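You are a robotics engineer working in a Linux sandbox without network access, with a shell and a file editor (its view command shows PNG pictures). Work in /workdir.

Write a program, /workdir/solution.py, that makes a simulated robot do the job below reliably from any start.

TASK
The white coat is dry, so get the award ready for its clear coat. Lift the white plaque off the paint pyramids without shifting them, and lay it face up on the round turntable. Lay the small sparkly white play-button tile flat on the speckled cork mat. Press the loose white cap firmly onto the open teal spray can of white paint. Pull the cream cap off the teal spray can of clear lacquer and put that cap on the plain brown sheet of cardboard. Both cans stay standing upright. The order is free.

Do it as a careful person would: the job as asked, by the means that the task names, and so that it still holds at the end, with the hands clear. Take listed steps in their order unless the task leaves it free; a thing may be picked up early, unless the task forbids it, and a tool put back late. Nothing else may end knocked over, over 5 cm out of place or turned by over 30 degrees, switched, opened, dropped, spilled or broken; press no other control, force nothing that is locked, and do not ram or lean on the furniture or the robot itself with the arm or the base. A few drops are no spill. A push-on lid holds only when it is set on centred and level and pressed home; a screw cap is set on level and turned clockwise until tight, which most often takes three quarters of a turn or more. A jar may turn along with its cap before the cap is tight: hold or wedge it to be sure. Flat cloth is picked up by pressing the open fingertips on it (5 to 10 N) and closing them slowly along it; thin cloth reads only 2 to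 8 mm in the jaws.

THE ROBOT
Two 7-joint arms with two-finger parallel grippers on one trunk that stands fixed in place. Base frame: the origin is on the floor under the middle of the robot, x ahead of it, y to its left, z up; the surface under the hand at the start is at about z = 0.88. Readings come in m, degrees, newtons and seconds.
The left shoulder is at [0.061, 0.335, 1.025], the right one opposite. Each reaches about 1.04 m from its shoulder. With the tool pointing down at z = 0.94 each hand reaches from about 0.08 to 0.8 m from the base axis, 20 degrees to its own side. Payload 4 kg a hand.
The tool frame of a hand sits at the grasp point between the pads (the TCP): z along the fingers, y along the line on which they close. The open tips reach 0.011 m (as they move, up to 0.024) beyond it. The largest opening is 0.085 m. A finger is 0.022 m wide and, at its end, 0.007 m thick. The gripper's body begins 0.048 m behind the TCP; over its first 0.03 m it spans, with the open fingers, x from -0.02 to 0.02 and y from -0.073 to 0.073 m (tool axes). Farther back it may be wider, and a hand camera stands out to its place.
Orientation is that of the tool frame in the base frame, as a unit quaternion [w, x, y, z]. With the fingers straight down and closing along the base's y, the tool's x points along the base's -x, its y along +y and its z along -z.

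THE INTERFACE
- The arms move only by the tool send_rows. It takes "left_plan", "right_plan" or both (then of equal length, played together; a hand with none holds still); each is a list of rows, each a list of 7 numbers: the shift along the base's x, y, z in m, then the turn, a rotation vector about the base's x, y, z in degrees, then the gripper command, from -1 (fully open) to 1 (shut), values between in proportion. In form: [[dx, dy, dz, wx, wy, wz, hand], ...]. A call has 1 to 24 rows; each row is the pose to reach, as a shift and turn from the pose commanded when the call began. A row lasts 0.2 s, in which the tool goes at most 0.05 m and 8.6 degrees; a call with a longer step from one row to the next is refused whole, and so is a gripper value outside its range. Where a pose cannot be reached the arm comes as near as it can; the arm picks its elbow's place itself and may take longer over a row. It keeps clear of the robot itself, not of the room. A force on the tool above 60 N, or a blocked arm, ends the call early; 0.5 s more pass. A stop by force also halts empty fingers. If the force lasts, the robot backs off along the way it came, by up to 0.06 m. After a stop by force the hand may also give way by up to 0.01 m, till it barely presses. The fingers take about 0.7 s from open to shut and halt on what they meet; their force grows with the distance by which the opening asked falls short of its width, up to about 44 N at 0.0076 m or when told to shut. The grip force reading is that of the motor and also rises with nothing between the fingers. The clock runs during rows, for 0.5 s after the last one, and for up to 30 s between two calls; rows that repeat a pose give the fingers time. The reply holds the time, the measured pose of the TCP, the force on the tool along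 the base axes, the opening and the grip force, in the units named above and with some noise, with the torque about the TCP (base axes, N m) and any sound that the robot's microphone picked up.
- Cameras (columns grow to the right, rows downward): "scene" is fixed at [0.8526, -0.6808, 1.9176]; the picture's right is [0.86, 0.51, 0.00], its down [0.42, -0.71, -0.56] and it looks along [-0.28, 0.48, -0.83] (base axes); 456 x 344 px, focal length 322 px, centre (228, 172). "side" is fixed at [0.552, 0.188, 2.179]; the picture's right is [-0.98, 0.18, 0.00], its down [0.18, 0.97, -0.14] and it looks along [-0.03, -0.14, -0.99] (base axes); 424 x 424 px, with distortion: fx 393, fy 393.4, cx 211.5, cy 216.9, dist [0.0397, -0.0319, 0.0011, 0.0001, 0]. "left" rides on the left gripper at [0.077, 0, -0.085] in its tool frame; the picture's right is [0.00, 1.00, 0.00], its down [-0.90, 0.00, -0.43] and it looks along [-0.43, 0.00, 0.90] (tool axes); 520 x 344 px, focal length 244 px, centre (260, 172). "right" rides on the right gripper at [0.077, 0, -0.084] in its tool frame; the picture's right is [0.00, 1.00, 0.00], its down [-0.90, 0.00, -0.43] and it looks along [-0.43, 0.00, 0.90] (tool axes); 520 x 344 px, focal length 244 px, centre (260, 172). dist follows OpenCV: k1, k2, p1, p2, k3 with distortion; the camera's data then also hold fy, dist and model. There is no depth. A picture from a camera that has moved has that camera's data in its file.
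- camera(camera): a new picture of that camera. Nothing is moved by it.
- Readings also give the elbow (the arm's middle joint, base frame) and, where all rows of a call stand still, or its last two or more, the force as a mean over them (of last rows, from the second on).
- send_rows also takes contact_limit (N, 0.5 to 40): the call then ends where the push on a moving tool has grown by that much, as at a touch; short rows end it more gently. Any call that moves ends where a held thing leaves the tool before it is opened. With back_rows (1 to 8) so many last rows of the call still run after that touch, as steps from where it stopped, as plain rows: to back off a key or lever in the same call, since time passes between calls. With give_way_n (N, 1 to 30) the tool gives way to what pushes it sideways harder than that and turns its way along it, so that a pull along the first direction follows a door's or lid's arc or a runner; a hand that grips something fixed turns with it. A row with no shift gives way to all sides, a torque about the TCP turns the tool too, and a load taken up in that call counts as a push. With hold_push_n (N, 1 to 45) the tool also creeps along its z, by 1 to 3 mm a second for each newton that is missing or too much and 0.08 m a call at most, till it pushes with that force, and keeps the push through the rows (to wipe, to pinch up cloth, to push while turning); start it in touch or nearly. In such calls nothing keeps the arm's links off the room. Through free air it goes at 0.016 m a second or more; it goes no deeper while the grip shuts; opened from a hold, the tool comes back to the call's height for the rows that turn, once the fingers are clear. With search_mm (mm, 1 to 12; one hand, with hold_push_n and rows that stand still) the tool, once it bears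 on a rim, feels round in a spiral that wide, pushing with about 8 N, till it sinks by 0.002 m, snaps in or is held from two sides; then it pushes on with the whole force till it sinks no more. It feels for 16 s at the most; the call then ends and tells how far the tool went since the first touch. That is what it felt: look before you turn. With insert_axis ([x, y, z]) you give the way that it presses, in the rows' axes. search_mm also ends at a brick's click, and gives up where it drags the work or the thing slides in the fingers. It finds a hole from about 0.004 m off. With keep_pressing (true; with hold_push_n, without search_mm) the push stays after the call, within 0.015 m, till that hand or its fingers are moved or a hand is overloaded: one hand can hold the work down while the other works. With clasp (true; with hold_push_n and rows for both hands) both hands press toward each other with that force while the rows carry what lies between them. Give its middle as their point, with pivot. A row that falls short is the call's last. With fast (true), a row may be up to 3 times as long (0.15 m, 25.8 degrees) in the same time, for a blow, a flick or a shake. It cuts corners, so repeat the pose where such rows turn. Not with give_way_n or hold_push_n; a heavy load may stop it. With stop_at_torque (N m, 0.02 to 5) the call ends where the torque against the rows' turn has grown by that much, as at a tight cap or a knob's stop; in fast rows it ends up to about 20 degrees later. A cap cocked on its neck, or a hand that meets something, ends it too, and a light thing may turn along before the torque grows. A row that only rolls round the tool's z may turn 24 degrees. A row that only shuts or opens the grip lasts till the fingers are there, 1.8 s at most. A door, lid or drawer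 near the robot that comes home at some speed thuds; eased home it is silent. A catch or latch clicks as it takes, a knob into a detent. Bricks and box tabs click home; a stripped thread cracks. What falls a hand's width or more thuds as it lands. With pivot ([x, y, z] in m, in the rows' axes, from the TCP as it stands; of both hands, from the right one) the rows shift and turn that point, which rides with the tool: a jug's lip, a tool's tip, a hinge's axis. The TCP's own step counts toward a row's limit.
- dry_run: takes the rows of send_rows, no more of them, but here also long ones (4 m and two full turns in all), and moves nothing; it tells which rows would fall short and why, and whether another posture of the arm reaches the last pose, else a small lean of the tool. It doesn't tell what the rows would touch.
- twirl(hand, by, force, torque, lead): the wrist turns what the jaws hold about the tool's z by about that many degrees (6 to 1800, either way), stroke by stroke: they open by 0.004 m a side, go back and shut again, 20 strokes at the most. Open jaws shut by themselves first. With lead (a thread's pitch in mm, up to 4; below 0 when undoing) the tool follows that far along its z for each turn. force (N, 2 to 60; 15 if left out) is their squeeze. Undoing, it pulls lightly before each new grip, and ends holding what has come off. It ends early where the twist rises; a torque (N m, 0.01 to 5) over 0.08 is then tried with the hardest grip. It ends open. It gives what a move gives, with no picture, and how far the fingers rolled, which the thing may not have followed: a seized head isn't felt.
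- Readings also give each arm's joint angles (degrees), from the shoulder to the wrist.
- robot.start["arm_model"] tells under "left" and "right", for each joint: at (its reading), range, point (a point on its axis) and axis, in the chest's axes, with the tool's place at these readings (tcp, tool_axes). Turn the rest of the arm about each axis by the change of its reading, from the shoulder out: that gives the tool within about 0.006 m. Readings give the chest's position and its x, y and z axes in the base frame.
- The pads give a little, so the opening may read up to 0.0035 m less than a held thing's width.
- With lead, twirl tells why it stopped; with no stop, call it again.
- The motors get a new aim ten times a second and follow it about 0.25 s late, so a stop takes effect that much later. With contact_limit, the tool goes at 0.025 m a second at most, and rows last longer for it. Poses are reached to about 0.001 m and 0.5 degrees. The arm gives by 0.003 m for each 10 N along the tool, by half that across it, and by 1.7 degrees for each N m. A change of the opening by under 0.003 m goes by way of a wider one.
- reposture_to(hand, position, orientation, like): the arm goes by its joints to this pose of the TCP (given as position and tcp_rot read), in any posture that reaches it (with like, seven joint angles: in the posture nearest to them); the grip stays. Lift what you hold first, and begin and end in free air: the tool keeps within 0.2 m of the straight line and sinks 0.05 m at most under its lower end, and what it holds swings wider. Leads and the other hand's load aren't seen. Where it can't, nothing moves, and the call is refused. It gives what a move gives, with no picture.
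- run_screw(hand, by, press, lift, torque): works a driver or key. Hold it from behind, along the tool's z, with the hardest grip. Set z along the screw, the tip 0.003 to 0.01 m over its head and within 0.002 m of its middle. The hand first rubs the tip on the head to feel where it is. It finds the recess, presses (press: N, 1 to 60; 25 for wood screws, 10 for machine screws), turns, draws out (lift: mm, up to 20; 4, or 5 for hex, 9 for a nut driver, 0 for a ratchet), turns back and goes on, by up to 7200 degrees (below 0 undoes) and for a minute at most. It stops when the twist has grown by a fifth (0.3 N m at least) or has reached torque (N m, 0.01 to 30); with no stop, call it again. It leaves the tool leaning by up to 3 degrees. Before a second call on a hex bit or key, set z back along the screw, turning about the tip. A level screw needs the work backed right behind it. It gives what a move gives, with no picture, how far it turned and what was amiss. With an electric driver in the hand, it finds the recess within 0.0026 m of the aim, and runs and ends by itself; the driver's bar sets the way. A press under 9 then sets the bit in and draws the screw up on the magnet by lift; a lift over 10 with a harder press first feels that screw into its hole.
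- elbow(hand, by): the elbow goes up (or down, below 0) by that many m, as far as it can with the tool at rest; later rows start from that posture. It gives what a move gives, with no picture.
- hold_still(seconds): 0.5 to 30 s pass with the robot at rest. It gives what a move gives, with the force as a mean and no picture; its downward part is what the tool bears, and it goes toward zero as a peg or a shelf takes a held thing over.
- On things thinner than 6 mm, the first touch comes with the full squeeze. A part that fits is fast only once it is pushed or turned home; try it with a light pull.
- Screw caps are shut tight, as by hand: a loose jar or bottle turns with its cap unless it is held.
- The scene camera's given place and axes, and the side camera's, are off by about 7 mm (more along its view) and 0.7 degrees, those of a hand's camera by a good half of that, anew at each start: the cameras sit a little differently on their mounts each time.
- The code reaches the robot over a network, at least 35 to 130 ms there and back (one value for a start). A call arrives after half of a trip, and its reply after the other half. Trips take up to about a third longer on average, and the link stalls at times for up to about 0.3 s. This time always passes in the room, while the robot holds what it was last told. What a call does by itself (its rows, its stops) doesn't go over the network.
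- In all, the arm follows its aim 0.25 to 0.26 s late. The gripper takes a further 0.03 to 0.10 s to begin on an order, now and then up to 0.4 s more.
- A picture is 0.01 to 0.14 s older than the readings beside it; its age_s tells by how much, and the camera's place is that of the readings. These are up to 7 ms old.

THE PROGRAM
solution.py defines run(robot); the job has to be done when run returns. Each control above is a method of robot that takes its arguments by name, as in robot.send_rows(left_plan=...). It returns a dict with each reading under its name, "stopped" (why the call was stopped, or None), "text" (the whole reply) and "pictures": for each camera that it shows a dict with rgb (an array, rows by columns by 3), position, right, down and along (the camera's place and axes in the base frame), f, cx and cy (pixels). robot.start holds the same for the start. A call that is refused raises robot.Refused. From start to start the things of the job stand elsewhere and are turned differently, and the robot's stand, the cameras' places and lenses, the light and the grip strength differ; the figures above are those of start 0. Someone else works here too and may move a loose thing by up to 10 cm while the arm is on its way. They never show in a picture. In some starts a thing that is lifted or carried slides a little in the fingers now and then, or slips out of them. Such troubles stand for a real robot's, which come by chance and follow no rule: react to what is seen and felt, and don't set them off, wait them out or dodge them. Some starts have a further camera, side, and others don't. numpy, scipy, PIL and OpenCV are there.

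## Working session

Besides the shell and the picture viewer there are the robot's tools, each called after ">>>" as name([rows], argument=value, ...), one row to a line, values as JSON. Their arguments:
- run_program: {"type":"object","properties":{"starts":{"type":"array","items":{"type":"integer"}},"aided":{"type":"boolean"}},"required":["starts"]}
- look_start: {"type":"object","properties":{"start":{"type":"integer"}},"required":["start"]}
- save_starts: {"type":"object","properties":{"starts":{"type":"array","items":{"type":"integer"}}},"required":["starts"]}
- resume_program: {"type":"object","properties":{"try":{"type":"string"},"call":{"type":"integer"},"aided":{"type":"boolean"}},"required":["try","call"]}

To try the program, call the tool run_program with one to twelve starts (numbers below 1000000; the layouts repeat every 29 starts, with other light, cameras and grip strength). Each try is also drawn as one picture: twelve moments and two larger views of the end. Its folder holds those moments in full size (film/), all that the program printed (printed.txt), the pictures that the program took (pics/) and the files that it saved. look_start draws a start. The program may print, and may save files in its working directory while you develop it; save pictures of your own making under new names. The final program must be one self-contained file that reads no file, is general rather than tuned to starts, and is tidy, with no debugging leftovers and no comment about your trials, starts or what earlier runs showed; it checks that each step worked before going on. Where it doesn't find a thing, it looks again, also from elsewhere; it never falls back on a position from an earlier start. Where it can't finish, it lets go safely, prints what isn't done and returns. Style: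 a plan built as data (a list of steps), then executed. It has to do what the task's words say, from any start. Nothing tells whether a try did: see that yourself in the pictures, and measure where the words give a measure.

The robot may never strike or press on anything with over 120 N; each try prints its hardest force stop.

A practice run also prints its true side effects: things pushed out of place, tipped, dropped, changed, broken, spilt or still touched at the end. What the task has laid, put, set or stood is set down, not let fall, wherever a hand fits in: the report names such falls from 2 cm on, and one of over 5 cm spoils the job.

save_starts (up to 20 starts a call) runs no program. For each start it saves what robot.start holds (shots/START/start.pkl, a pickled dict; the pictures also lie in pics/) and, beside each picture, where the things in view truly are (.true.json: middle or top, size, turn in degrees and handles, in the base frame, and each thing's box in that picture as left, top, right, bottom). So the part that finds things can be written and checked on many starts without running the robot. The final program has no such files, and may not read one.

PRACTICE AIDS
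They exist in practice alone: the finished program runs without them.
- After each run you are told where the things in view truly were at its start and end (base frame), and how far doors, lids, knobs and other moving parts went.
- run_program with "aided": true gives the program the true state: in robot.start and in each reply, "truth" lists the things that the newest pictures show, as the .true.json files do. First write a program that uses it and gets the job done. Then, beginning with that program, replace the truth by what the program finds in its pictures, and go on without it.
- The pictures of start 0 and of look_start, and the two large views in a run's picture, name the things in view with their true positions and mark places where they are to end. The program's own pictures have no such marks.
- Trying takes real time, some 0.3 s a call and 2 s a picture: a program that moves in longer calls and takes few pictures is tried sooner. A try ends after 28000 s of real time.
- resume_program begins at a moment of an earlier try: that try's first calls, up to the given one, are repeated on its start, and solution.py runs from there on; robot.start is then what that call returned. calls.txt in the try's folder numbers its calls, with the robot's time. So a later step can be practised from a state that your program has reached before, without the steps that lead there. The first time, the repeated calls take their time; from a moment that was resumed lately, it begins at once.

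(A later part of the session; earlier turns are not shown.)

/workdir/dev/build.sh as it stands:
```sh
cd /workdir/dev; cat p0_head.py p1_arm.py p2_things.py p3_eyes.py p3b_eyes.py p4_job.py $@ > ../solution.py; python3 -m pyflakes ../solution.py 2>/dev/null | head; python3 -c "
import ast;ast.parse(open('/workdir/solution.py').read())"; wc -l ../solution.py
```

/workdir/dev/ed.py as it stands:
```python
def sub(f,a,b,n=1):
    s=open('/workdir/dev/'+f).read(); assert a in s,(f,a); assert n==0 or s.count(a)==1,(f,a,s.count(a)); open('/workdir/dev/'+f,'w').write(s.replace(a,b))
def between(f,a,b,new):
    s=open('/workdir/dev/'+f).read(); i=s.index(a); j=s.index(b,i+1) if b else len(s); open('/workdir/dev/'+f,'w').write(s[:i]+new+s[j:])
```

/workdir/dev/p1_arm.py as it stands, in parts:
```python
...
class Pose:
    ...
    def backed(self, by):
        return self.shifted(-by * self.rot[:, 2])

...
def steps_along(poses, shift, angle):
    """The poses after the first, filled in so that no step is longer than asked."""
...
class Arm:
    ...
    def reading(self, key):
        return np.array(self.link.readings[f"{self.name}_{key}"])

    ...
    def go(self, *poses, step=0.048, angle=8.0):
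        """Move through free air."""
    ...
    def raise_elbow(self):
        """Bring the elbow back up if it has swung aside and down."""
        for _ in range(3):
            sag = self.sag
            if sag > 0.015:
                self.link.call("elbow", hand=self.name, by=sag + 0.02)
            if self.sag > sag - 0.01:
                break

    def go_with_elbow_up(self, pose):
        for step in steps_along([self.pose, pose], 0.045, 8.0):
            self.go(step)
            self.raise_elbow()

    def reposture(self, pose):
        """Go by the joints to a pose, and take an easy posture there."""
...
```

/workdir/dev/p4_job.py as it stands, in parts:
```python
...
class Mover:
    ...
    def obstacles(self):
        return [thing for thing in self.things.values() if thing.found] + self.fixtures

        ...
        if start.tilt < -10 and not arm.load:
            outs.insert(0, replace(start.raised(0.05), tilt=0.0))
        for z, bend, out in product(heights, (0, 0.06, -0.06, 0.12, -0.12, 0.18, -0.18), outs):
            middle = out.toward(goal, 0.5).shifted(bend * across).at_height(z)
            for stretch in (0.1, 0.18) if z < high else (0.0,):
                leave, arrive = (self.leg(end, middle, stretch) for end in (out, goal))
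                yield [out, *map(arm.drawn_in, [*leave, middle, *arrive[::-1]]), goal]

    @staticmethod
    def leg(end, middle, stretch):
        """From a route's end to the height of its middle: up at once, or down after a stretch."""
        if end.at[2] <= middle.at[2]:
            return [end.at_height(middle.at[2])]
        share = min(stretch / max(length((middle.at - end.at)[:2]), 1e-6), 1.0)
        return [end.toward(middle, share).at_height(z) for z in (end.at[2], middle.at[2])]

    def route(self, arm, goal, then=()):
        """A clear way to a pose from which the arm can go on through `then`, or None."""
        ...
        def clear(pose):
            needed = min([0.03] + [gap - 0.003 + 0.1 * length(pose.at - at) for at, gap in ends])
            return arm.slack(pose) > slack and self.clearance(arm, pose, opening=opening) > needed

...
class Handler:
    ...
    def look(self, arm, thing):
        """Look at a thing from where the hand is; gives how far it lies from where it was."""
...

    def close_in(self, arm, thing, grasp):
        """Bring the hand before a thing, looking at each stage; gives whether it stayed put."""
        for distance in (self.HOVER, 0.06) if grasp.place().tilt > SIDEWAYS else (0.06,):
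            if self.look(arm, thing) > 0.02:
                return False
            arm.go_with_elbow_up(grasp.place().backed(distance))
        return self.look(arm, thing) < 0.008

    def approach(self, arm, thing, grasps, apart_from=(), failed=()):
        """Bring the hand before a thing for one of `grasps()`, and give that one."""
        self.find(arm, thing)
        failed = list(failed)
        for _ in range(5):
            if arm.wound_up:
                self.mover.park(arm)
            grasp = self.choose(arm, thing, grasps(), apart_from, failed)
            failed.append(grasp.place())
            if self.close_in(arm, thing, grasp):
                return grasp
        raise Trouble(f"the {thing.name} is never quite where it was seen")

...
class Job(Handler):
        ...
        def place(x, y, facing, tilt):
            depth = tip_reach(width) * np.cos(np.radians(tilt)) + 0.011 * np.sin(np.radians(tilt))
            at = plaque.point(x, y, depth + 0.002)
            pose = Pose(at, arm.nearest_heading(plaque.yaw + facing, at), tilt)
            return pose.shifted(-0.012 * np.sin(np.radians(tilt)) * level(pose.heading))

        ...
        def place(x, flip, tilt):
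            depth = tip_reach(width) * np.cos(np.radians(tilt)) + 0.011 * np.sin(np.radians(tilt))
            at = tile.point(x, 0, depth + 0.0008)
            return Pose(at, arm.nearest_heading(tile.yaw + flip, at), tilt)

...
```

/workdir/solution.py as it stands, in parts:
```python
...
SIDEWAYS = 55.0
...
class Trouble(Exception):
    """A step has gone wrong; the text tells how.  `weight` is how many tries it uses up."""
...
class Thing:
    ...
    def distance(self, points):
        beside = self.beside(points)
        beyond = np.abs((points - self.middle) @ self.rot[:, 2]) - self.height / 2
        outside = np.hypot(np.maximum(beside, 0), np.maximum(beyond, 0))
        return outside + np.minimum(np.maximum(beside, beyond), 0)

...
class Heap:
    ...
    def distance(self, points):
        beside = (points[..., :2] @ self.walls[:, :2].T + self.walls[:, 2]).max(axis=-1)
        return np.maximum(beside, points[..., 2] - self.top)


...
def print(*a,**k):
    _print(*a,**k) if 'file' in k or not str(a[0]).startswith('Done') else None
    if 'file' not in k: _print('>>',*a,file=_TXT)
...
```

```bash
cd /workdir/dev; cat > e10.py <<'E'
from ed import *
sub('p1_arm.py','''    def go_with_elbow_up(self, pose):
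        for step in steps_along([self.pose, pose], 0.045, 8.0):
            self.go(step)
            self.raise_elbow()

''','')
sub('p1_arm.py','if sag > 0.015:','if sag > 0.012:')
sub('p4_job.py','''    @staticmethod
    def rest(arm):''','''    def lower_sideways(self, arm, pose):
        """Bring a hand down in short steps; gives whether its elbow could be kept clear."""
        for step in steps_along([arm.pose, pose], 0.025, 4.0):
            arm.go(step)
            arm.raise_elbow()
            room = min(thing.distance(arm.reading("elbow")) for thing in self.obstacles())
            if arm.sag > 0.025 and room < 0.14:
                return False
        return True

    @staticmethod
    def rest(arm):''')
between('p4_job.py','    def close_in(','    def approach(','''    def close_in(self, arm, thing, grasp):
        """Bring the hand before a thing, looking at each stage; gives whether all went well."""
        if grasp.place().tilt > SIDEWAYS and not (
                self.look(arm, thing) < 0.02
                and self.mover.lower_sideways(arm, grasp.place().backed(self.HOVER))):
            return False
        if self.look(arm, thing) > 0.02:
            return False
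        arm.go(grasp.place().backed(0.06))
        return self.look(arm, thing) < 0.008

''')
sub('p4_job.py','''        raise Trouble(f"the {thing.name} is never quite where it was seen")''','''        raise Trouble(f"the {arm.name} hand does not get close to the {thing.name}")''')
E
python3 e10.py; sh build.sh p9_log.py; grep -n -A16 "def close_in" ../solution.py; cat p3b_eyes.py
```

```text
1865 ../solution.py
1290:    def close_in(self, arm, thing, grasp):
1291-        """Bring the hand before a thing, looking at each stage; gives whether all went well."""
1292-        if grasp.place().tilt > SIDEWAYS and not (
1293-                self.look(arm, thing) < 0.02
1294-                and self.mover.lower_sideways(arm, grasp.place().backed(self.HOVER))):
1295-            return False
1296-        if self.look(arm, thing) > 0.02:
1297-            return False
1298-        arm.go(grasp.place().backed(0.06))
1299-        return self.look(arm, thing) < 0.008
1300-
1301-    def approach(self, arm, thing, grasps, apart_from=(), failed=()):
1302-        """Bring the hand before a thing for one of `grasps()`, and give that one."""
1303-        self.find(arm, thing)
1304-        failed = list(failed)
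1305-        for _ in range(5):
1306-            if arm.wound_up:


# ------------------------------------------------------------------ the eyes

def red_bag(views):
    """The big red bag of rags, from where all the views show red just above the table."""
    grid = np.stack(np.meshgrid(np.arange(0.3, 1.2, 0.005), np.arange(-1.1, 0.9, 0.005), [TABLE + 0.02]), -1)
    grid = grid[:, :, 0]
    red, seen = np.zeros((2, *grid.shape[:2]))
    for view in views:
        mask = np.uint8(255) * ((view.colours - view.camera.cast) @ (0.5, 1, 0, 0) > 0.55)
        mask = cv2.morphologyEx(mask, cv2.MORPH_CLOSE, np.ones((15, 15), np.uint8))
        usable = sample(view.usable, view.pixels(grid)) > 250
        seen += usable
        red += usable & (sample(mask, view.pixels(grid)) > 127)
    _, labels, sizes, _ = cv2.connectedComponentsWithStats(np.uint8((red > 0) & (red == seen)))
    return [Heap(ConvexHull(grid[labels == label, :2]).equations, TABLE + 0.27)
            for label in range(1, len(sizes)) if sizes[label, cv2.CC_STAT_AREA] > 250]


class Eyes:
    """Keeps the things' places up to date from the hand cameras' pictures."""
    STILL_THERE, FOUND, SURE = 0.32, 0.43, 0.55

    def __init__(self, link, arms, things):
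        self.link, self.arms, self.things = link, arms, things
        self.cameras = {name: Camera() for name in arms}
        self.table_edge = WORK_AREA[0][0]

    def picture(self, arm):
        return self.link.call("camera", camera=arm.name)["pictures"][arm.name]

    def view(self, arm, picture=None):
        """A view of the table, past whatever the hand holds."""
        return View(picture or self.picture(arm), self.cameras[arm.name], arm, self.things.values(),
                    [arm.load.thing] if arm.load else [])

    def survey(self, views, wanted):
        """Find the cameras' true poses, and the wanted things, in views of the whole table."""
        pad_views = [calibrate_on_pads([view for view in views if view.camera is camera])
                     for camera in self.cameras.values()]
        for thing in wanted:
            thing.found = False
        chart = Chart(views, *WORK_AREA)
        for thing in wanted:
            self.adopt(thing, self.fits(thing, chart), self.FOUND)
        adjust([thing for thing in wanted if thing.found and thing.height > 0.002], views, pad_views)
        self.table_edge = min((thing.foot[0] - thing.radius - 0.02 for thing in wanted if thing.found),
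                              default=self.table_edge)

    @staticmethod
    def adopt(thing, fits, needed):
        """Take over the best of the fits (score, copy), if it is good enough."""
        score, fit = max(fits, key=lambda pair: pair[0], default=(0, None))
        if score >= needed:
            thing.place_like(fit)
            thing.found = True
        return score >= needed

    def others(self, thing):
        return [other for other in self.things.values() if other.found and other.name != thing.name]

    def stances(self, thing):
        """Copies of a thing in the ways that it may rest."""
        if not thing.fallen:
            return [thing]
        heights = {TABLE} | {other.top for other in self.others(thing) if 0.01 < other.height < 0.03}
        if thing.name == "plaque":
            heights |= {TABLE + 0.014, TABLE + PYRAMID_HEIGHT}
        leans = (0, 90) if thing.height < 0.1 and thing.radius else (0,)
        copies = [replace(thing, rot=turn([0, lean, 0])) for lean in leans]
        return [replace(each, foot=each.foot + UP * (z - each.bottom)) for each, z in product(copies, heights)]

    def rested(self, thing):
        """The thing, set on the sheet or mat that lies under its middle."""
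        if thing.fallen and thing.bottom < TABLE + 0.006:
            tops = [other.top for other in self.others(thing)
                    if other.top < TABLE + 0.007 and other.beside(thing.middle) < 0]
            return replace(thing, foot=thing.foot + UP * (max([TABLE, *tops]) - thing.bottom))
        return thing

    def could_rest(self, thing):
        """Whether a thing would be over the table, within no other and, if it fell, borne up."""
        others = [other for other in self.others(thing) if other.height > 0.002]
        borne = thing.bottom < TABLE + 0.006 or thing.name == "plaque" or not thing.fallen or any(
            other.distance(thing.middle) < thing.size for other in others)
        points = np.vstack([thing.middle, thing.rim_points()])
        return (borne and thing.middle[0] > self.table_edge - 0.03
                and all(other.distance(points).min() > -0.007 for other in others))

    def fits(self, thing, chart):
        """The likely places of a thing on a chart, each with its rating."""
        guesses = [self.rested(guess) for stance in self.stances(thing) for guess in chart.guesses(stance, 4)]
        fits = [settle(guess, chart.views, sliding(guess, 0.003)) for guess in guesses if self.could_rest(guess)]
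        return [(rating(fit, chart.views), fit) for fit in fits]

    def look(self, arm, thing):
        """Take a picture, and place the thing by it; gives whether it was seen."""
        views = [self.view(arm)]
        for other in self.others(thing):
            held = any(each.holds(other) for each in self.arms.values())
            if other.height > 0.015 and not held and self.has_left(other, views):
                self.adopt(other, self.fits(other, Chart.around(other.middle, 0.13, views)), self.SURE)
        near = settle(thing, views, sliding(thing, 0.003))
        score = rating(near, views)
        fits = self.fits(thing, Chart.around(thing.middle, 0.13, views))
        return (self.adopt(thing, fits, max(score + 0.05, self.FOUND))
                or self.adopt(thing, [(score, near)], self.STILL_THERE))

    def has_left(self, thing, views):
        points = thing.outline(views[0].eye)[0]
        return (views[0].shows(points, thing).mean() > 0.6
                and rating(settle(thing, views, sliding(thing, 0.002)), views) < self.STILL_THERE)

    @staticmethod
    def leaning(thing, angles):
        """Copies of a thing that lean by these angles to all sides, clear of the table."""
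        upright = replace(thing, rot=turn(UP * thing.yaw) if thing.lean > 45 else thing.rot)
        upright.foot = upright.foot + thing.middle - upright.middle
        leans = [(0, 0, 0), *(angle * level(way) for angle in angles for way in range(0, 360, 45))]
        copies = [upright.moved(np.array([0, 0, 0, *lean])) for lean in leans]
        return [replace(each, foot=each.foot + UP * max(TABLE - each.bottom, 0)) for each in copies]

    def search(self, thing, chart):
        """Look for a lost thing on a chart.  One that fell may lean, and a cap may be on its can."""
        views, fits = chart.views, sorted(self.fits(thing, chart), key=lambda pair: -pair[0])
        if thing.fallen:
            angles = (25, 50, 75) if thing.name in CAN_OF else (8, 18)
            starts = [[fit, *self.leaning(fit, angles)] for _, fit in fits[:4]]
            starts += [self.leaning(replace(thing, foot=can.point(z=CAN_RIM), rot=np.eye(3)), (12, 30))
                       for can in self.others(thing) if CAN_OF.get(thing.name) == can.name]
            freedom = np.diag([0.005] * 3 + [np.degrees(0.005 / thing.size)] * 3)
            tilted = [best_fit(copies, views, freedom) for copies in starts]
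            fits += [(rating(fit, views) - 0.04, fit) for fit in tilted
                     if fit.bottom > TABLE - 0.005 and (fit.bottom > TABLE + 0.1 or self.could_rest(fit))]
        else:
            unmoved = settle(thing, views, sliding(thing, 0.003))
            fits.append((rating(unmoved, views), unmoved))
        return self.adopt(thing, fits, self.FOUND)

    def look_in_hand(self, arm):
        """See how the load sits in the fingers."""
        views = [View(self.picture(arm), self.cameras[arm.name], arm, [])]
        thing, steps, was_loose = arm.load.thing, slipping(arm), arm.load.loose
        starts = [thing.moved(x * steps[0] + z * steps[2]) for x, z in product((0, -2.5, 2.5), repeat=2)]
        starts += [replace(thing, foot=thing.foot - UP * drop) for drop in (0.014, 0.021, 0.028)
                   if drop < thing.height]
        shifted = best_fit(starts, views, steps[:3])
        turned = best_fit([thing, shifted], views, steps)
        fits = [(edge_rating(shifted, views), shifted), (edge_rating(turned, views) - 0.07, turned)]
        if self.adopt(thing, fits, self.STILL_THERE):
            arm.hold(thing)
        if arm.load.loose and not was_loose:
            raise Slip(f"the {thing.name} has slid far in the fingers")
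```

```bash
cd /workdir/dev; tail -n +131 p2_things.py; cat p3_eyes.py
```

```text
def plaque_shape():
    rings = [ring(z, *WINDOW_HALF, 5.1, face, WINDOW_MIDDLE, hole=True)
             for z, face in ((0.0192, 90), (0.0, -90))]
    return slab("plaque", 0.089, 0.073, 0.0192, top_patch(WHITE, 0.019, 0.03, 0.06, -0.045),
                more=[*rings, ring(0.0, 0.089, 0.073, 60.0, -90)])


def cap_rings(z):
    """The edges of a cap whose rim is at that height."""
    return [ring(z, 0.0325, face=-90), ring(z + 0.048, 0.0325, face=45), ring(z + 0.0508, 0.0305)]


def cap_shape(name, colour):
    patches = [top_patch(colour, 0.0508, 0.018, 0.018), wall_patch(colour + SHADE, 0.0325, 0.025)]
    return Thing(name, (0, 0), 0.0325, 0.0508, cap_rings(0.0), patches)


@dataclass(eq=False)
class Can(Thing):
    """A spray can.  `home` is where it stood, while it is set aside."""
    colour: tuple = WHITE
    capped: bool = False
    home: np.ndarray = None

    def set_capped(self, capped):
        self.capped = capped
        self.rings = [ring(0.003, 0.033, face=-90), ring(0.121, 0.0333, face=0)]
        self.patches = [wall_patch(TEAL, 0.033, 0.01, 0.05, 0.11),
                        wall_patch(self.colour + SHADE / 2, 0.033, 0.137)]
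        if capped:
            self.rings += [ring(0.151, 0.033, face=0), *cap_rings(CAN_RIM)]
            self.patches.append(top_patch(self.colour, 0.206, 0.018, 0.018))
        else:
            self.rings += [ring(0.152, 0.0328, face=50), ring(0.1972, 0.0074)]
        return self


@dataclass(eq=False)
class Heap:
    """An obstacle with upright walls; a row of `walls` holds a wall's normal and offset."""
    walls: np.ndarray
    top: float

    def distance(self, points):
        beside = (points[..., :2] @ self.walls[:, :2].T + self.walls[:, 2]).max(axis=-1)
        return np.maximum(beside, points[..., 2] - self.top)


def pads(arm):
    """The outline of a hand's finger pads, as its own camera sees them."""
    tip, inner = tip_reach(arm.opening), arm.opening / 2 + 0.00025
    lines = [((0.0084, inner + 0.0015, tip), (0.0084, inner + 0.006, tip), 6),
             ((0.008, inner, tip), (-0.007, inner, tip), 8),
             ((-0.011, inner, tip - 0.005), (-0.011, inner, tip - 0.033), 12),
             ((0.0084, inner + 0.0082, tip - 0.002), (0.0084, inner + 0.0082, tip - 0.009), 5)]
    rows = np.array([(point, np.subtract(b, a), -UP, -UP)
                     for a, b, count in lines for point in np.linspace(a, b, count)])
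    return Thing("pads", (0, 0), 0.0, 0.0, [rows, rows * (1, -1, 1)], [], arm.position, arm.rot)


def the_things():
    """In the order of the search: the capped can first, as an open can's outline fits it too."""
    return {thing.name: thing for thing in (
        Can("lacquer can", (0, 0), 0.033, 0.206, colour=CREAM).set_capped(True),
        Can("white can", (0, 0), 0.033, 0.206, colour=WHITE).set_capped(False),
        Thing("turntable", (0, 0), 0.12, 0.028, [ring(0.028, 0.12)], [top_patch(WOOD, 0.028, 0.045, 0.045)]),
        replace(plaque_shape(), foot=UP * (TABLE + PYRAMID_HEIGHT)),
        cap_shape("white cap", WHITE),
        slab("tile", 0.045, 0.0326, 0.0055, top_patch(SPARKLY, 0.006, 0.038, 0.026), 16.0),
        slab("mat", 0.1145, 0.11, 0.005, top_patch(CORK, 0.005, 0.095, 0.095)),
        slab("cardboard", 0.1005, 0.097, 0.001, top_patch(BROWN, 0.001, 0.08, 0.08)),
        cap_shape("cream cap", CREAM))}


# ------------------------------------------------------------------ pictures

def sample(image, pixels):
    """The image at a two-dimensional array of pixel positions."""
    return cv2.remap(image, (pixels - 0.5).astype(np.float32), None, cv2.INTER_LINEAR,
                     borderMode=cv2.BORDER_REPLICATE)


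def colours_of(shades):
    red, green, blue = np.moveaxis(shades, -1, 0)
    colours = np.dstack([red - blue, (red + blue) / 2 - green, (red + green + blue) / 3])
    smooth = cv2.GaussianBlur(colours, (0, 0), 1.5)
    warmth, tint, _ = np.moveaxis(colours - smooth, -1, 0)
    speckle = cv2.medianBlur(np.sqrt(warmth ** 2 / 2 + 2 * tint ** 2), 5)
    return np.dstack([smooth, np.log(speckle + 0.003)])


@dataclass
class Camera:
    """What is learnt of a hand camera: the step from its given pose, and its colour cast."""
    mount: np.ndarray = field(default_factory=lambda: np.zeros(6))
    cast: np.ndarray = field(default_factory=lambda: np.zeros(4))


class View:
    """A picture from a hand camera, with what is known to hide parts of it."""
    REACH = 22

    def __init__(self, picture, camera, arm, things, hiding=()):
        self.shades = np.log(np.asarray(picture["rgb"], np.float32) + 16)
        self.colours = colours_of(self.shades)
        self.given_eye = np.array(picture["position"], float)
        self.given_axes = np.column_stack([picture[key] for key in ("right", "down", "along")])
        self.focal, self.centre = picture["f"], np.array([picture["cx"], picture["cy"]])
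        self.camera, self.things = camera, things
        self.hulls = arm.hulls() + [thing.rim_points() for thing in hiding]
        self.pads, self.balls = pads(arm), arm.partner.balls_now()
        self.update()

    def update(self):
        """Take over the camera's newest correction, and mask the gripper."""
        self.eye = self.given_eye + self.given_axes @ self.camera.mount[:3]
        self.axes = self.given_axes @ turn(self.camera.mount[3:])
        self.usable = np.zeros(self.shades.shape[:2], np.uint8)
        self.usable[2:-2, 2:-2] = 255
        for hull in self.hulls:
            corners = cv2.convexHull(self.pixels(hull).astype(np.int32))
            cv2.fillConvexPoly(self.usable, corners, 0)
            cv2.polylines(self.usable, [corners], True, 0, 7)

    def pixels(self, points):
        local = (points - self.eye) @ self.axes
        return self.centre + self.focal * local[..., :2] / np.maximum(local[..., 2:], 1e-3)

    def shows(self, points, thing):
        """Which points of a thing are in the picture, with nothing known before them."""
        shown = sample(self.usable, self.pixels(points)[None])[0] > 250
        rays = points[shown] - self.eye
        reach = np.linalg.norm(rays, axis=1, keepdims=True)
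        rays /= reach

        def passing(middles, radii):
            along = rays @ (middles - self.eye).T
            near = np.sum((middles - self.eye) ** 2, axis=1) - along ** 2 < radii ** 2
            return along, near & (along > 0) & (along < reach + radii)

        hidden = passing(self.balls[:, :3], self.balls[:, 3] + 0.004)[1].any(axis=1)
        for blocker in self.things:
            if not blocker.found or blocker.name == thing.name or blocker.top < thing.bottom + 0.003:
                continue
            along, near = passing(blocker.middle[None], blocker.size)
            near = near[:, 0]
            if near.any() and blocker.distance(thing.middle) > 0:
                depths = along[near] + np.linspace(-1, 1, 31) * blocker.size
                gaps = blocker.distance(self.eye + rays[near, None] * depths[..., None])
                hidden[near] |= np.any((gaps < 0.002) & (depths < reach[near] - 0.008), axis=1)
        shown[shown] = ~hidden
        return shown

    def likeness(self, thing, spots, colour):
        """For each spot that is in view and not washed out, how like that colour it is."""
        points, normals = thing.foot + spots[:, 0] @ thing.rot.T, spots[:, 1] @ thing.rot.T
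        toward = self.eye - points
        seen = sample(self.colours, self.pixels(points)[None])[0] - self.camera.cast
        shown = np.sum(toward * normals, axis=1) > 0.15 * np.linalg.norm(toward, axis=1)
        shown &= self.shows(points, thing) & (seen[:, 2] < 5.56)
        return np.exp(-0.5 * np.sum(((seen[shown] - colour) / COLOUR_SPREAD) ** 2, axis=1))

    def edges(self, thing):
        """What the picture shows across a thing's outline.

        For each point in view: how far a step of the thing, and one of the camera, moves it
        across the outline, and the strength and exact place of each edge within REACH pixels.
        """
        points, tangents = thing.outline(self.eye)
        shown = self.shows(points, thing) if len(points) else []
        points, tangents = points[shown], tangents[shown]
        if not len(points):
            return *np.zeros((2, 0, 6)), *np.zeros((2, 0, 2 * self.REACH + 1))
        pixels = self.pixels(points)
        slopes = np.dstack([self.pixels(points + step) - pixels for step in 1e-5 * np.eye(3)]) / 1e-5
        along = np.einsum("npk,nk->np", slopes, tangents)
        along /= np.linalg.norm(along, axis=1, keepdims=True)
        across = along[:, ::-1] * (1, -1)
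        offsets = np.arange(-self.REACH - 2, self.REACH + 3)
        lines = pixels[:, None] + offsets[:, None] * across[:, None]
        strips = np.array([sample(self.shades, lines + aside * along[:, None]) for aside in range(-3, 4)])
        mean = strips.mean(axis=0)
        step = np.linalg.norm(mean[:, 2:] - mean[:, :-2], axis=2)
        clutter = np.linalg.norm(strips[2:] - strips[:-2], axis=3).mean(axis=0)[:, 2:-2]
        before, at, after = step[:, :-2], step[:, 1:-1], step[:, 2:]
        sharp = at - minimum_filter1d(step, 7, axis=1)[:, 1:-1]
        peaks = (at >= before) & (at > after) & (sample(self.usable, lines[:, 2:-2]) > 0)
        strength = peaks * sharp / (sharp + clutter + 0.03)
        place = offsets[2:-2] + peaks * (after - before) / np.maximum(4 * at - 2 * (before + after), 1e-6)
        push = np.einsum("npk,np->nk", slopes, across)
        by_thing = np.hstack([push, np.radians(np.cross(points - thing.middle, push))])
        by_camera = -np.hstack([push @ self.axes, np.radians(np.cross(points - self.eye, push)) @ self.axes])
        return by_thing, by_camera, strength, place


# ------------------------------------------------------------ fitting shapes

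def all_edges(thing, views):
    return [np.concatenate(parts) for parts in zip(*(view.edges(thing) for view in views))]


def nearest_edges(strength, place, width):
    """For each point the weight and place of the edge that most likely belongs to it."""
    weights = strength * np.exp(-0.5 * (place / width) ** 2)
    best = np.arange(len(weights)), weights.argmax(axis=1)
    return weights[best], place[best]


def settle(thing, views, freedom):
    """The thing, moved onto the edges near it.  The rows of `freedom` are likely steps."""
    dice, gone = np.random.default_rng(0), np.zeros(len(freedom))
    offsets = np.arange(-2 * View.REACH, 2 * View.REACH + 1) / 2
    for share, width in ((1.0, 2.5), (0.35, 1.5), (0.12, 1.0)):
        by_thing, _, strength, place = all_edges(thing, views)
        fits = np.zeros((len(strength), len(offsets)), np.float32)
        for column in range(strength.shape[1]):
            rows = np.nonzero(strength[:, column] > 0.05)[0]
            spread = np.exp(-0.5 * ((place[rows, column, None] - offsets) / width) ** 2)
            fits[rows] = np.maximum(fits[rows], strength[rows, column, None] * spread)
        fits[:, [0, -1]] = 0
        steps = share * dice.normal(size=(60 * len(freedom) ** 2, len(freedom)))
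        steps[0] = 0
        columns = np.rint(2 * (steps @ freedom @ by_thing.T + View.REACH)).astype(int)
        gains = fits[np.arange(len(fits)), np.clip(columns, 0, len(offsets) - 1)].sum(axis=1)
        step = steps[np.argmax(gains - 0.5 * np.sum((gone + steps) ** 2, axis=1))]
        thing, gone = thing.moved(step @ freedom), gone + step
    for width in (1.5, 1.0):
        by_thing, _, strength, place = all_edges(thing, views)
        weights, offsets = nearest_edges(strength, place, width)
        slopes = by_thing @ freedom.T
        step = np.linalg.solve(slopes.T * weights @ slopes + np.eye(len(freedom)),
                               slopes.T @ (weights * offsets) - gone)
        thing, gone = thing.moved(step @ freedom), gone + step
    return thing


def sliding(thing, shift):
    """Likely steps of a thing that keeps its height and lean."""
    steps = np.diag([shift, shift, 0, 0, 0, np.degrees(shift / thing.size)])
    return steps[[0, 1]] if thing.radius and abs(thing.rot[2, 2]) > 0.999 else steps[[0, 1, 5]]


def slipping(arm):
    """Likely steps of a thing between the fingers."""
    shifts, turns = arm.rot * (0.003, 0.0015, 0.003), arm.rot * (1.0, 5.0, 1.0)
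    return np.block([[shifts.T, np.zeros((3, 3))], [np.zeros((3, 3)), turns.T]])


def colour_rating(thing, views):
    patches = [np.concatenate([view.likeness(thing, *patch) for view in views]) for patch in thing.patches]
    return min([1.0] + [(likeness.sum() + 2) / (len(likeness) + 3) for likeness in patches])


def edge_rating(thing, views):
    _, _, strength, place = all_edges(thing, views)
    return nearest_edges(strength, place, 1.5)[0].sum() / (len(strength) + 10)


def rating(thing, views):
    """How well edges and colours bear out a thing's place, from 0 to 1."""
    return edge_rating(thing, views) * min(colour_rating(thing, views) / 0.5, 1.0)


def best_fit(starts, views, freedom):
    fits = [settle(start, views, freedom) for start in starts]
    fits = sorted(fits, key=lambda fit: -edge_rating(fit, views))[:3]
    return max((settle(fit, views, freedom) for fit in fits), key=lambda fit: edge_rating(fit, views))


class Chart:
    """The edges that some views show on level planes over a part of the table."""
    CELL, MARGIN = 0.003, 54

    def __init__(self, views, low, high):
        self.views, self.planes = views, {}
        margin = self.CELL * self.MARGIN
        axes = [np.arange(a - margin, b + margin, self.CELL) for a, b in zip(low, high)]
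        self.grid = np.stack(np.meshgrid(*axes, [0.0], indexing="ij"), axis=-1)[:, :, 0]

    @classmethod
    def around(cls, point, reach, views):
        return cls(views, point[:2] - reach, point[:2] + reach)

    def plane(self, z):
        """The mean edge in each cell, as a vector at twice the angle of its normal."""
        if z not in self.planes:
            total, count = 0.0, 0.4
            for view in self.views:
                pixels = view.pixels(self.grid + UP * z)
                shades = sample(view.shades, pixels)
                usable = cv2.erode(sample(view.usable, pixels), None) > 250
                x, y = (cv2.Sobel(shades, -1, *order) / 4 for order in ((0, 1), (1, 0)))
                x, y = (slope - cv2.GaussianBlur(slope, (0, 0), 2.0) for slope in (x, y))
                xx, xy, yy = (np.einsum("ijc,ijc->ij", *pair) for pair in ((x, x), (x, y), (y, y)))
                size = np.sqrt(xx + yy + 1e-9)
                total += usable * (xx - yy + 2j * xy) / (size * (size + 0.1))
                count += usable
            edges = (total / count).astype(np.complex64)
            self.planes[z] = cv2.GaussianBlur(np.dstack([edges.real, edges.imag]), (0, 0), 0.7)
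        return self.planes[z]

    def match(self, thing):
        """For each place of the thing's middle, how well its rings lie on edges."""
        edges = np.concatenate(thing.rings)[:, :2] @ thing.rot.T
        points, tangents = edges[:, 0] + thing.foot, edges[:, 1]
        if thing.lean > 45:
            points, tangents = thing.outline(thing.middle + 0.25 * UP)
        points = points - thing.middle * (1, 1, 0)
        normals = (tangents[:, 1] - 1j * tangents[:, 0]) ** 2
        cells = np.rint(points[:, :2] / self.CELL).astype(int) + self.MARGIN
        layers, total = np.rint(points[:, 2] / 0.005), 0.0
        for layer in np.unique(layers):
            pattern = np.zeros((2 * self.MARGIN + 1,) * 2, np.complex64)
            np.add.at(pattern, tuple(cells[layers == layer].T), normals[layers == layer])
            pattern = np.dstack([pattern.real, pattern.imag])
            total += cv2.matchTemplate(self.plane(0.005 * layer), pattern, cv2.TM_CCORR)
        return total / len(points)

    def guesses(self, thing, count):
        """The most likely places and turns of a thing that keeps its height and lean."""
        steps = sliding(thing, 0.007)
        full = 360 if len(thing.rings) > 1 and not thing.radius else 180
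        yaws = np.arange(0, full, steps[2, 5]) if len(steps) == 3 else [0.0]
        turned = [thing.moved(np.array([0, 0, 0, 0, 0, yaw])) for yaw in yaws]
        matches = np.array([self.match(each) for each in turned])
        best = matches.max(axis=0)
        peaks = np.argwhere((best == maximum_filter(best, 7)) & (best > 0.06))
        found = []
        for row, column in sorted(peaks, key=lambda cell: -best[tuple(cell)])[:8 * count]:
            each = turned[matches[:, row, column].argmax()]
            shift = self.grid[row + self.MARGIN, column + self.MARGIN] - each.middle * (1, 1, 0)
            each = replace(each, foot=each.foot + shift)
            found.append((best[row, column] * colour_rating(each, self.views), each))
        return [each for _, each in sorted(found, key=lambda pair: -pair[0])[:count]]


def calibrate_on_pads(views):
    """Find a camera's place from its own finger pads; gives the picture that shows them best."""
    camera, lit = views[0].camera, copy(views[0])
    lit.shades, lit.hulls = np.max([view.shades for view in views], axis=0), []
    lit.balls, lit.things = np.zeros((0, 4)), []
    lit.update()
    freedom = np.pad((lit.axes * (0.003, 0.003, 0.004)).T, ((0, 0), (0, 3)))
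    fits = [replace(lit.pads, foot=lit.pads.foot + depth * lit.axes[:, 2])
            for depth in np.linspace(-0.016, 0.016, 5)]
    for _ in range(2):
        fits = [settle(fit, [lit], freedom) for fit in fits]
    best = max(fits, key=lambda fit: rating(fit, [lit]))
    camera.mount[:3] = (lit.pads.foot - best.foot) @ lit.axes
    colours = np.concatenate([view.colours[view.usable > 0] for view in views])
    bright = colours[colours[:, 2] > np.percentile(colours[:, 2], 65)]
    camera.cast[:2] = np.median(bright[:, :2], axis=0)
    for view in (lit, *views):
        view.update()
    return lit


def adjust(things, views, pad_views):
    """Fit the cameras' poses and the things' places to all the views together."""
    cameras = [view.camera for view in pad_views]
    columns = {id(each): slice(6 * k, 6 * k + 6) for k, each in enumerate([*cameras, *things])}
    spreads = np.concatenate([np.tile((0.003, 0.003, 0.007, 0.3, 0.3, 0.3), len(cameras)),
                              *(sliding(thing, 0.01).sum(axis=0) + 1e-7 for thing in things)])
    sights = [(view, thing, 1.0) for view, thing in product(views, things)]
    sights += [(view, view.pads, 8.0) for view in pad_views]
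    for width in (4.0, 3.0, 2.0, 1.5, 1.2, 1.0):
        normal = np.diag(spreads ** -2.0)
        pull = -normal @ np.concatenate([*(camera.mount for camera in cameras), np.zeros(6 * len(things))])
        for view, thing, trust in sights:
            by_thing, by_camera, strength, place = view.edges(thing)
            weights, offsets = nearest_edges(strength, place, width)
            slopes = np.zeros((len(weights), len(spreads)))
            slopes[:, columns[id(view.camera)]] = by_camera
            if id(thing) in columns:
                slopes[:, columns[id(thing)]] = by_thing
            normal += trust * slopes.T * weights @ slopes / width ** 2
            pull += trust * slopes.T @ (weights * offsets) / width ** 2
        step = np.linalg.solve(normal, pull)
        for camera in cameras:
            camera.mount += step[columns[id(camera)]]
        for thing in things:
            thing.place_like(thing.moved(step[columns[id(thing)]]))
        for view in (*views, *pad_views):
            view.update()
```

```bash
cd /workdir/dev; python3 - <<'E'
from ed import *
sub('p1_arm.py','by=sag + 0.02)','by=min(sag + 0.02, 0.3))')
E
sh build.sh; python3 - <<'E'
import ast,re,collections
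src=open('/workdir/solution.py').read(); t=ast.parse(src)
words=collections.Counter(re.findall(r'[A-Za-z_][A-Za-z_0-9]*',src))
names=set()
for n in ast.walk(t):
    if isinstance(n,(ast.FunctionDef,ast.ClassDef)): names.add(n.name)
    if isinstance(n,ast.Name) and isinstance(n.ctx,ast.Store): names.add(n.id)
    if isinstance(n,ast.Attribute) and isinstance(n.ctx,ast.Store): names.add(n.attr)
    if isinstance(n,ast.alias): names.add(n.asname or n.name)
    if isinstance(n,ast.arg): names.add(n.arg)
print('once:',[n for n in names if words[n]<2])
for f in ast.walk(t):
    if isinstance(f,ast.FunctionDef):
        loads={n.id for n in ast.walk(f) if isinstance(n,ast.Name) and isinstance(n.ctx,ast.Load)}
        st={n.id for n in ast.walk(f) if isinstance(n,ast.Name) and isinstance(n.ctx,ast.Store)}|{a.arg for a in f.args.args}
        u=st-loads-{'_','self','cls'}
        if u: print(f.name,u)
L=src.split('\n'); print(collections.Counter(min(len(l)//5*5,125) for l in L if len(l)>95))
for i,l in enumerate(L):
    if len(l)>105: print(i+1,len(l))
E
which black pyflakes flake8 ruff
```

```text
1788 ../solution.py
once: ['run']
Counter({95: 45, 100: 30, 105: 15, 110: 7})
441 106
462 110
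560 109
675 106
683 106
686 109
744 107
862 107
885 109
950 111
971 110
972 113
1013 106
1230 112
1386 108
1495 107
1661 110
1662 112
1663 107
1762 107which: no black in (/usr/local/sbin:/usr/local/bin:/usr/sbin:/usr/bin:/sbin:/bin)
which: no pyflakes in (/usr/local/sbin:/usr/local/bin:/usr/sbin:/usr/bin:/sbin:/bin)
which: no flake8 in (/usr/local/sbin:/usr/local/bin:/usr/sbin:/usr/bin:/sbin:/bin)
which: no ruff in (/usr/local/sbin:/usr/local/bin:/usr/sbin:/usr/bin:/sbin:/bin)
```

```bash
cd /workdir/dev; awk 'length>100{print FILENAME":"FNR": "$0}' p0_head.py p1_arm.py p2_things.py p3_eyes.py p3b_eyes.py p4_job.py
```

```text
p1_arm.py:217:                 (0.013, pad, pad + 0.017, tip - 0.034), (0.017, pad - 0.003, pad + 0.031, tip - 0.045),
p1_arm.py:221:             faces = [list(product((-x, x), (side * y, side * y_out), (z,))) for x, y, y_out, z in cuts]
p2_things.py:59:         return self.middle[2] - rises @ (*self.half, self.height / 2) - self.radius * length(rises[:2])
p2_things.py:79:         return np.linalg.norm(np.maximum(out, 0), axis=-1) + np.minimum(out.max(axis=-1), 0) - self.radius
p2_things.py:100:                       for side in (-1, 1) for z in np.arange(0.004, min(self.height, CAN_RIM) - 0.006, 0.005)]
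p2_things.py:198:         Thing("turntable", (0, 0), 0.12, 0.028, [ring(0.028, 0.12)], [top_patch(WOOD, 0.028, 0.045, 0.045)]),
p3_eyes.py:71:             if not blocker.found or blocker.name == thing.name or blocker.top < thing.bottom + 0.003:
p3_eyes.py:103:         slopes = np.dstack([self.pixels(points + step) - pixels for step in 1e-5 * np.eye(3)]) / 1e-5
p3_eyes.py:109:         strips = np.array([sample(self.shades, lines + aside * along[:, None]) for aside in range(-3, 4)])
p3_eyes.py:117:         place = offsets[2:-2] + peaks * (after - before) / np.maximum(4 * at - 2 * (before + after), 1e-6)
p3_eyes.py:120:         by_camera = -np.hstack([push @ self.axes, np.radians(np.cross(points - self.eye, push)) @ self.axes])
p3_eyes.py:178:     patches = [np.concatenate([view.likeness(thing, *patch) for view in views]) for patch in thing.patches]
p3_eyes.py:195:     return max((settle(fit, views, freedom) for fit in fits), key=lambda fit: edge_rating(fit, views))
p3_eyes.py:296:         pull = -normal @ np.concatenate([*(camera.mount for camera in cameras), np.zeros(6 * len(things))])
p3b_eyes.py:7:     grid = np.stack(np.meshgrid(np.arange(0.3, 1.2, 0.005), np.arange(-1.1, 0.9, 0.005), [TABLE + 0.02]), -1)
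p3b_eyes.py:47:         adjust([thing for thing in wanted if thing.found and thing.height > 0.002], views, pad_views)
p3b_eyes.py:48:         self.table_edge = min((thing.foot[0] - thing.radius - 0.02 for thing in wanted if thing.found),
p3b_eyes.py:67:         heights = {TABLE} | {other.top for other in self.others(thing) if 0.01 < other.height < 0.03}
p3b_eyes.py:72:         return [replace(each, foot=each.foot + UP * (z - each.bottom)) for each, z in product(copies, heights)]
p3b_eyes.py:93:         guesses = [self.rested(guess) for stance in self.stances(thing) for guess in chart.guesses(stance, 4)]
p3b_eyes.py:94:         fits = [settle(guess, chart.views, sliding(guess, 0.003)) for guess in guesses if self.could_rest(guess)]
p3b_eyes.py:103:                 self.adopt(other, self.fits(other, Chart.around(other.middle, 0.13, views)), self.SURE)
p3b_eyes.py:125:         """Look for a lost thing on a chart.  One that fell may lean, and a cap may be on its can."""
p3b_eyes.py:130:             starts += [self.leaning(replace(thing, foot=can.point(z=CAN_RIM), rot=np.eye(3)), (12, 30))
p3b_eyes.py:135:                      if fit.bottom > TABLE - 0.005 and (fit.bottom > TABLE + 0.1 or self.could_rest(fit))]
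p3b_eyes.py:145:         starts = [thing.moved(x * steps[0] + z * steps[2]) for x, z in product((0, -2.5, 2.5), repeat=2)]
p4_job.py:147:             options.append((self.strain(arm, [pose]) + abs(off) / 30 + abs(lean) / 20, [pose], None))
p4_job.py:186:             pose = Pose(np.array([x, y * arm.side, TABLE + z]), float(heading * arm.side), float(tilt))
p4_job.py:198:         views = [self.eyes.view(arm, self.link.robot.start["pictures"][arm.name]) for arm in self.arms.values()]
p4_job.py:252:                         if length(other.at - pose.at) < 0.01 and abs(other.heading - pose.heading) < 20)
p4_job.py:347:         pose = arm.pose.backed(by) if arm.pose.tilt > -10 else replace(arm.pose.raised(by), tilt=-10.0)
p4_job.py:354:             other is thing or other.distance(point + UP * 0.001) > room for other in self.mover.obstacles())
p4_job.py:362:         spots = [(5 * length(point - below), point) for point in points if self.is_free(thing, point)]
p4_job.py:420:         return [Grasp(partial(place, x, y, facing + flip, tilt), width, cost + tilt / 30, width + 0.024)
p4_job.py:455:             return max(abs(tilt - 10), abs(tilt + by - 10)) / 50 + (0 if -44 < tilt + by < 70 else 4)
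p4_job.py:463:             return self.round_grasps(arm, cap, 0.028, [(min(cost(t, 90), cost(t, -90)), t) for t in tilts])
p4_job.py:466:                 for (flip, way), tilt, along in product(((0, 1), (180, -1)), tilts, (0, 0.015, -0.015))]
p4_job.py:483:         grasp = self.approach(arm, cap, lambda: self.round_grasps(arm, cap, cap.height + 0.014, tilts))
p4_job.py:535:         over = [Pose(can.point(z=CAN_RIM + self.OVER_NOZZLE + grip), arm.outward(can.foot), float(tilt))
p4_job.py:558:                 poses = [over.shifted(-(0.05 + 0.0014 * max(seat.tilt, 0)) * level(heading)), over, seat]
p4_job.py:597:             self.take(arm, cap, lambda: self.capping_grasps(arm, cap, can), (can,) if on_can else ())
p4_job.py:621:             self.take(arm, plaque, lambda: self.plaque_grasps(arm, plaque), (turntable, self.pyramids))
p4_job.py:629:             points = [holder.shoulder * (1, 1, 0) + UP * TABLE + reach * level(holder.outward(can.foot) + off)
p4_job.py:630:                       for reach, off in product(self.HOLDING_REACH - np.array([0.02, 0.06]), range(-12, 13, 2))]
p4_job.py:631:             return [(10 * length(point - can.foot), point) for point in points if self.is_free(can, point)]
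p4_job.py:730:         for name, hand in {name: step.hand for step in plan for name in (step.thing, step.target)}.items():
```

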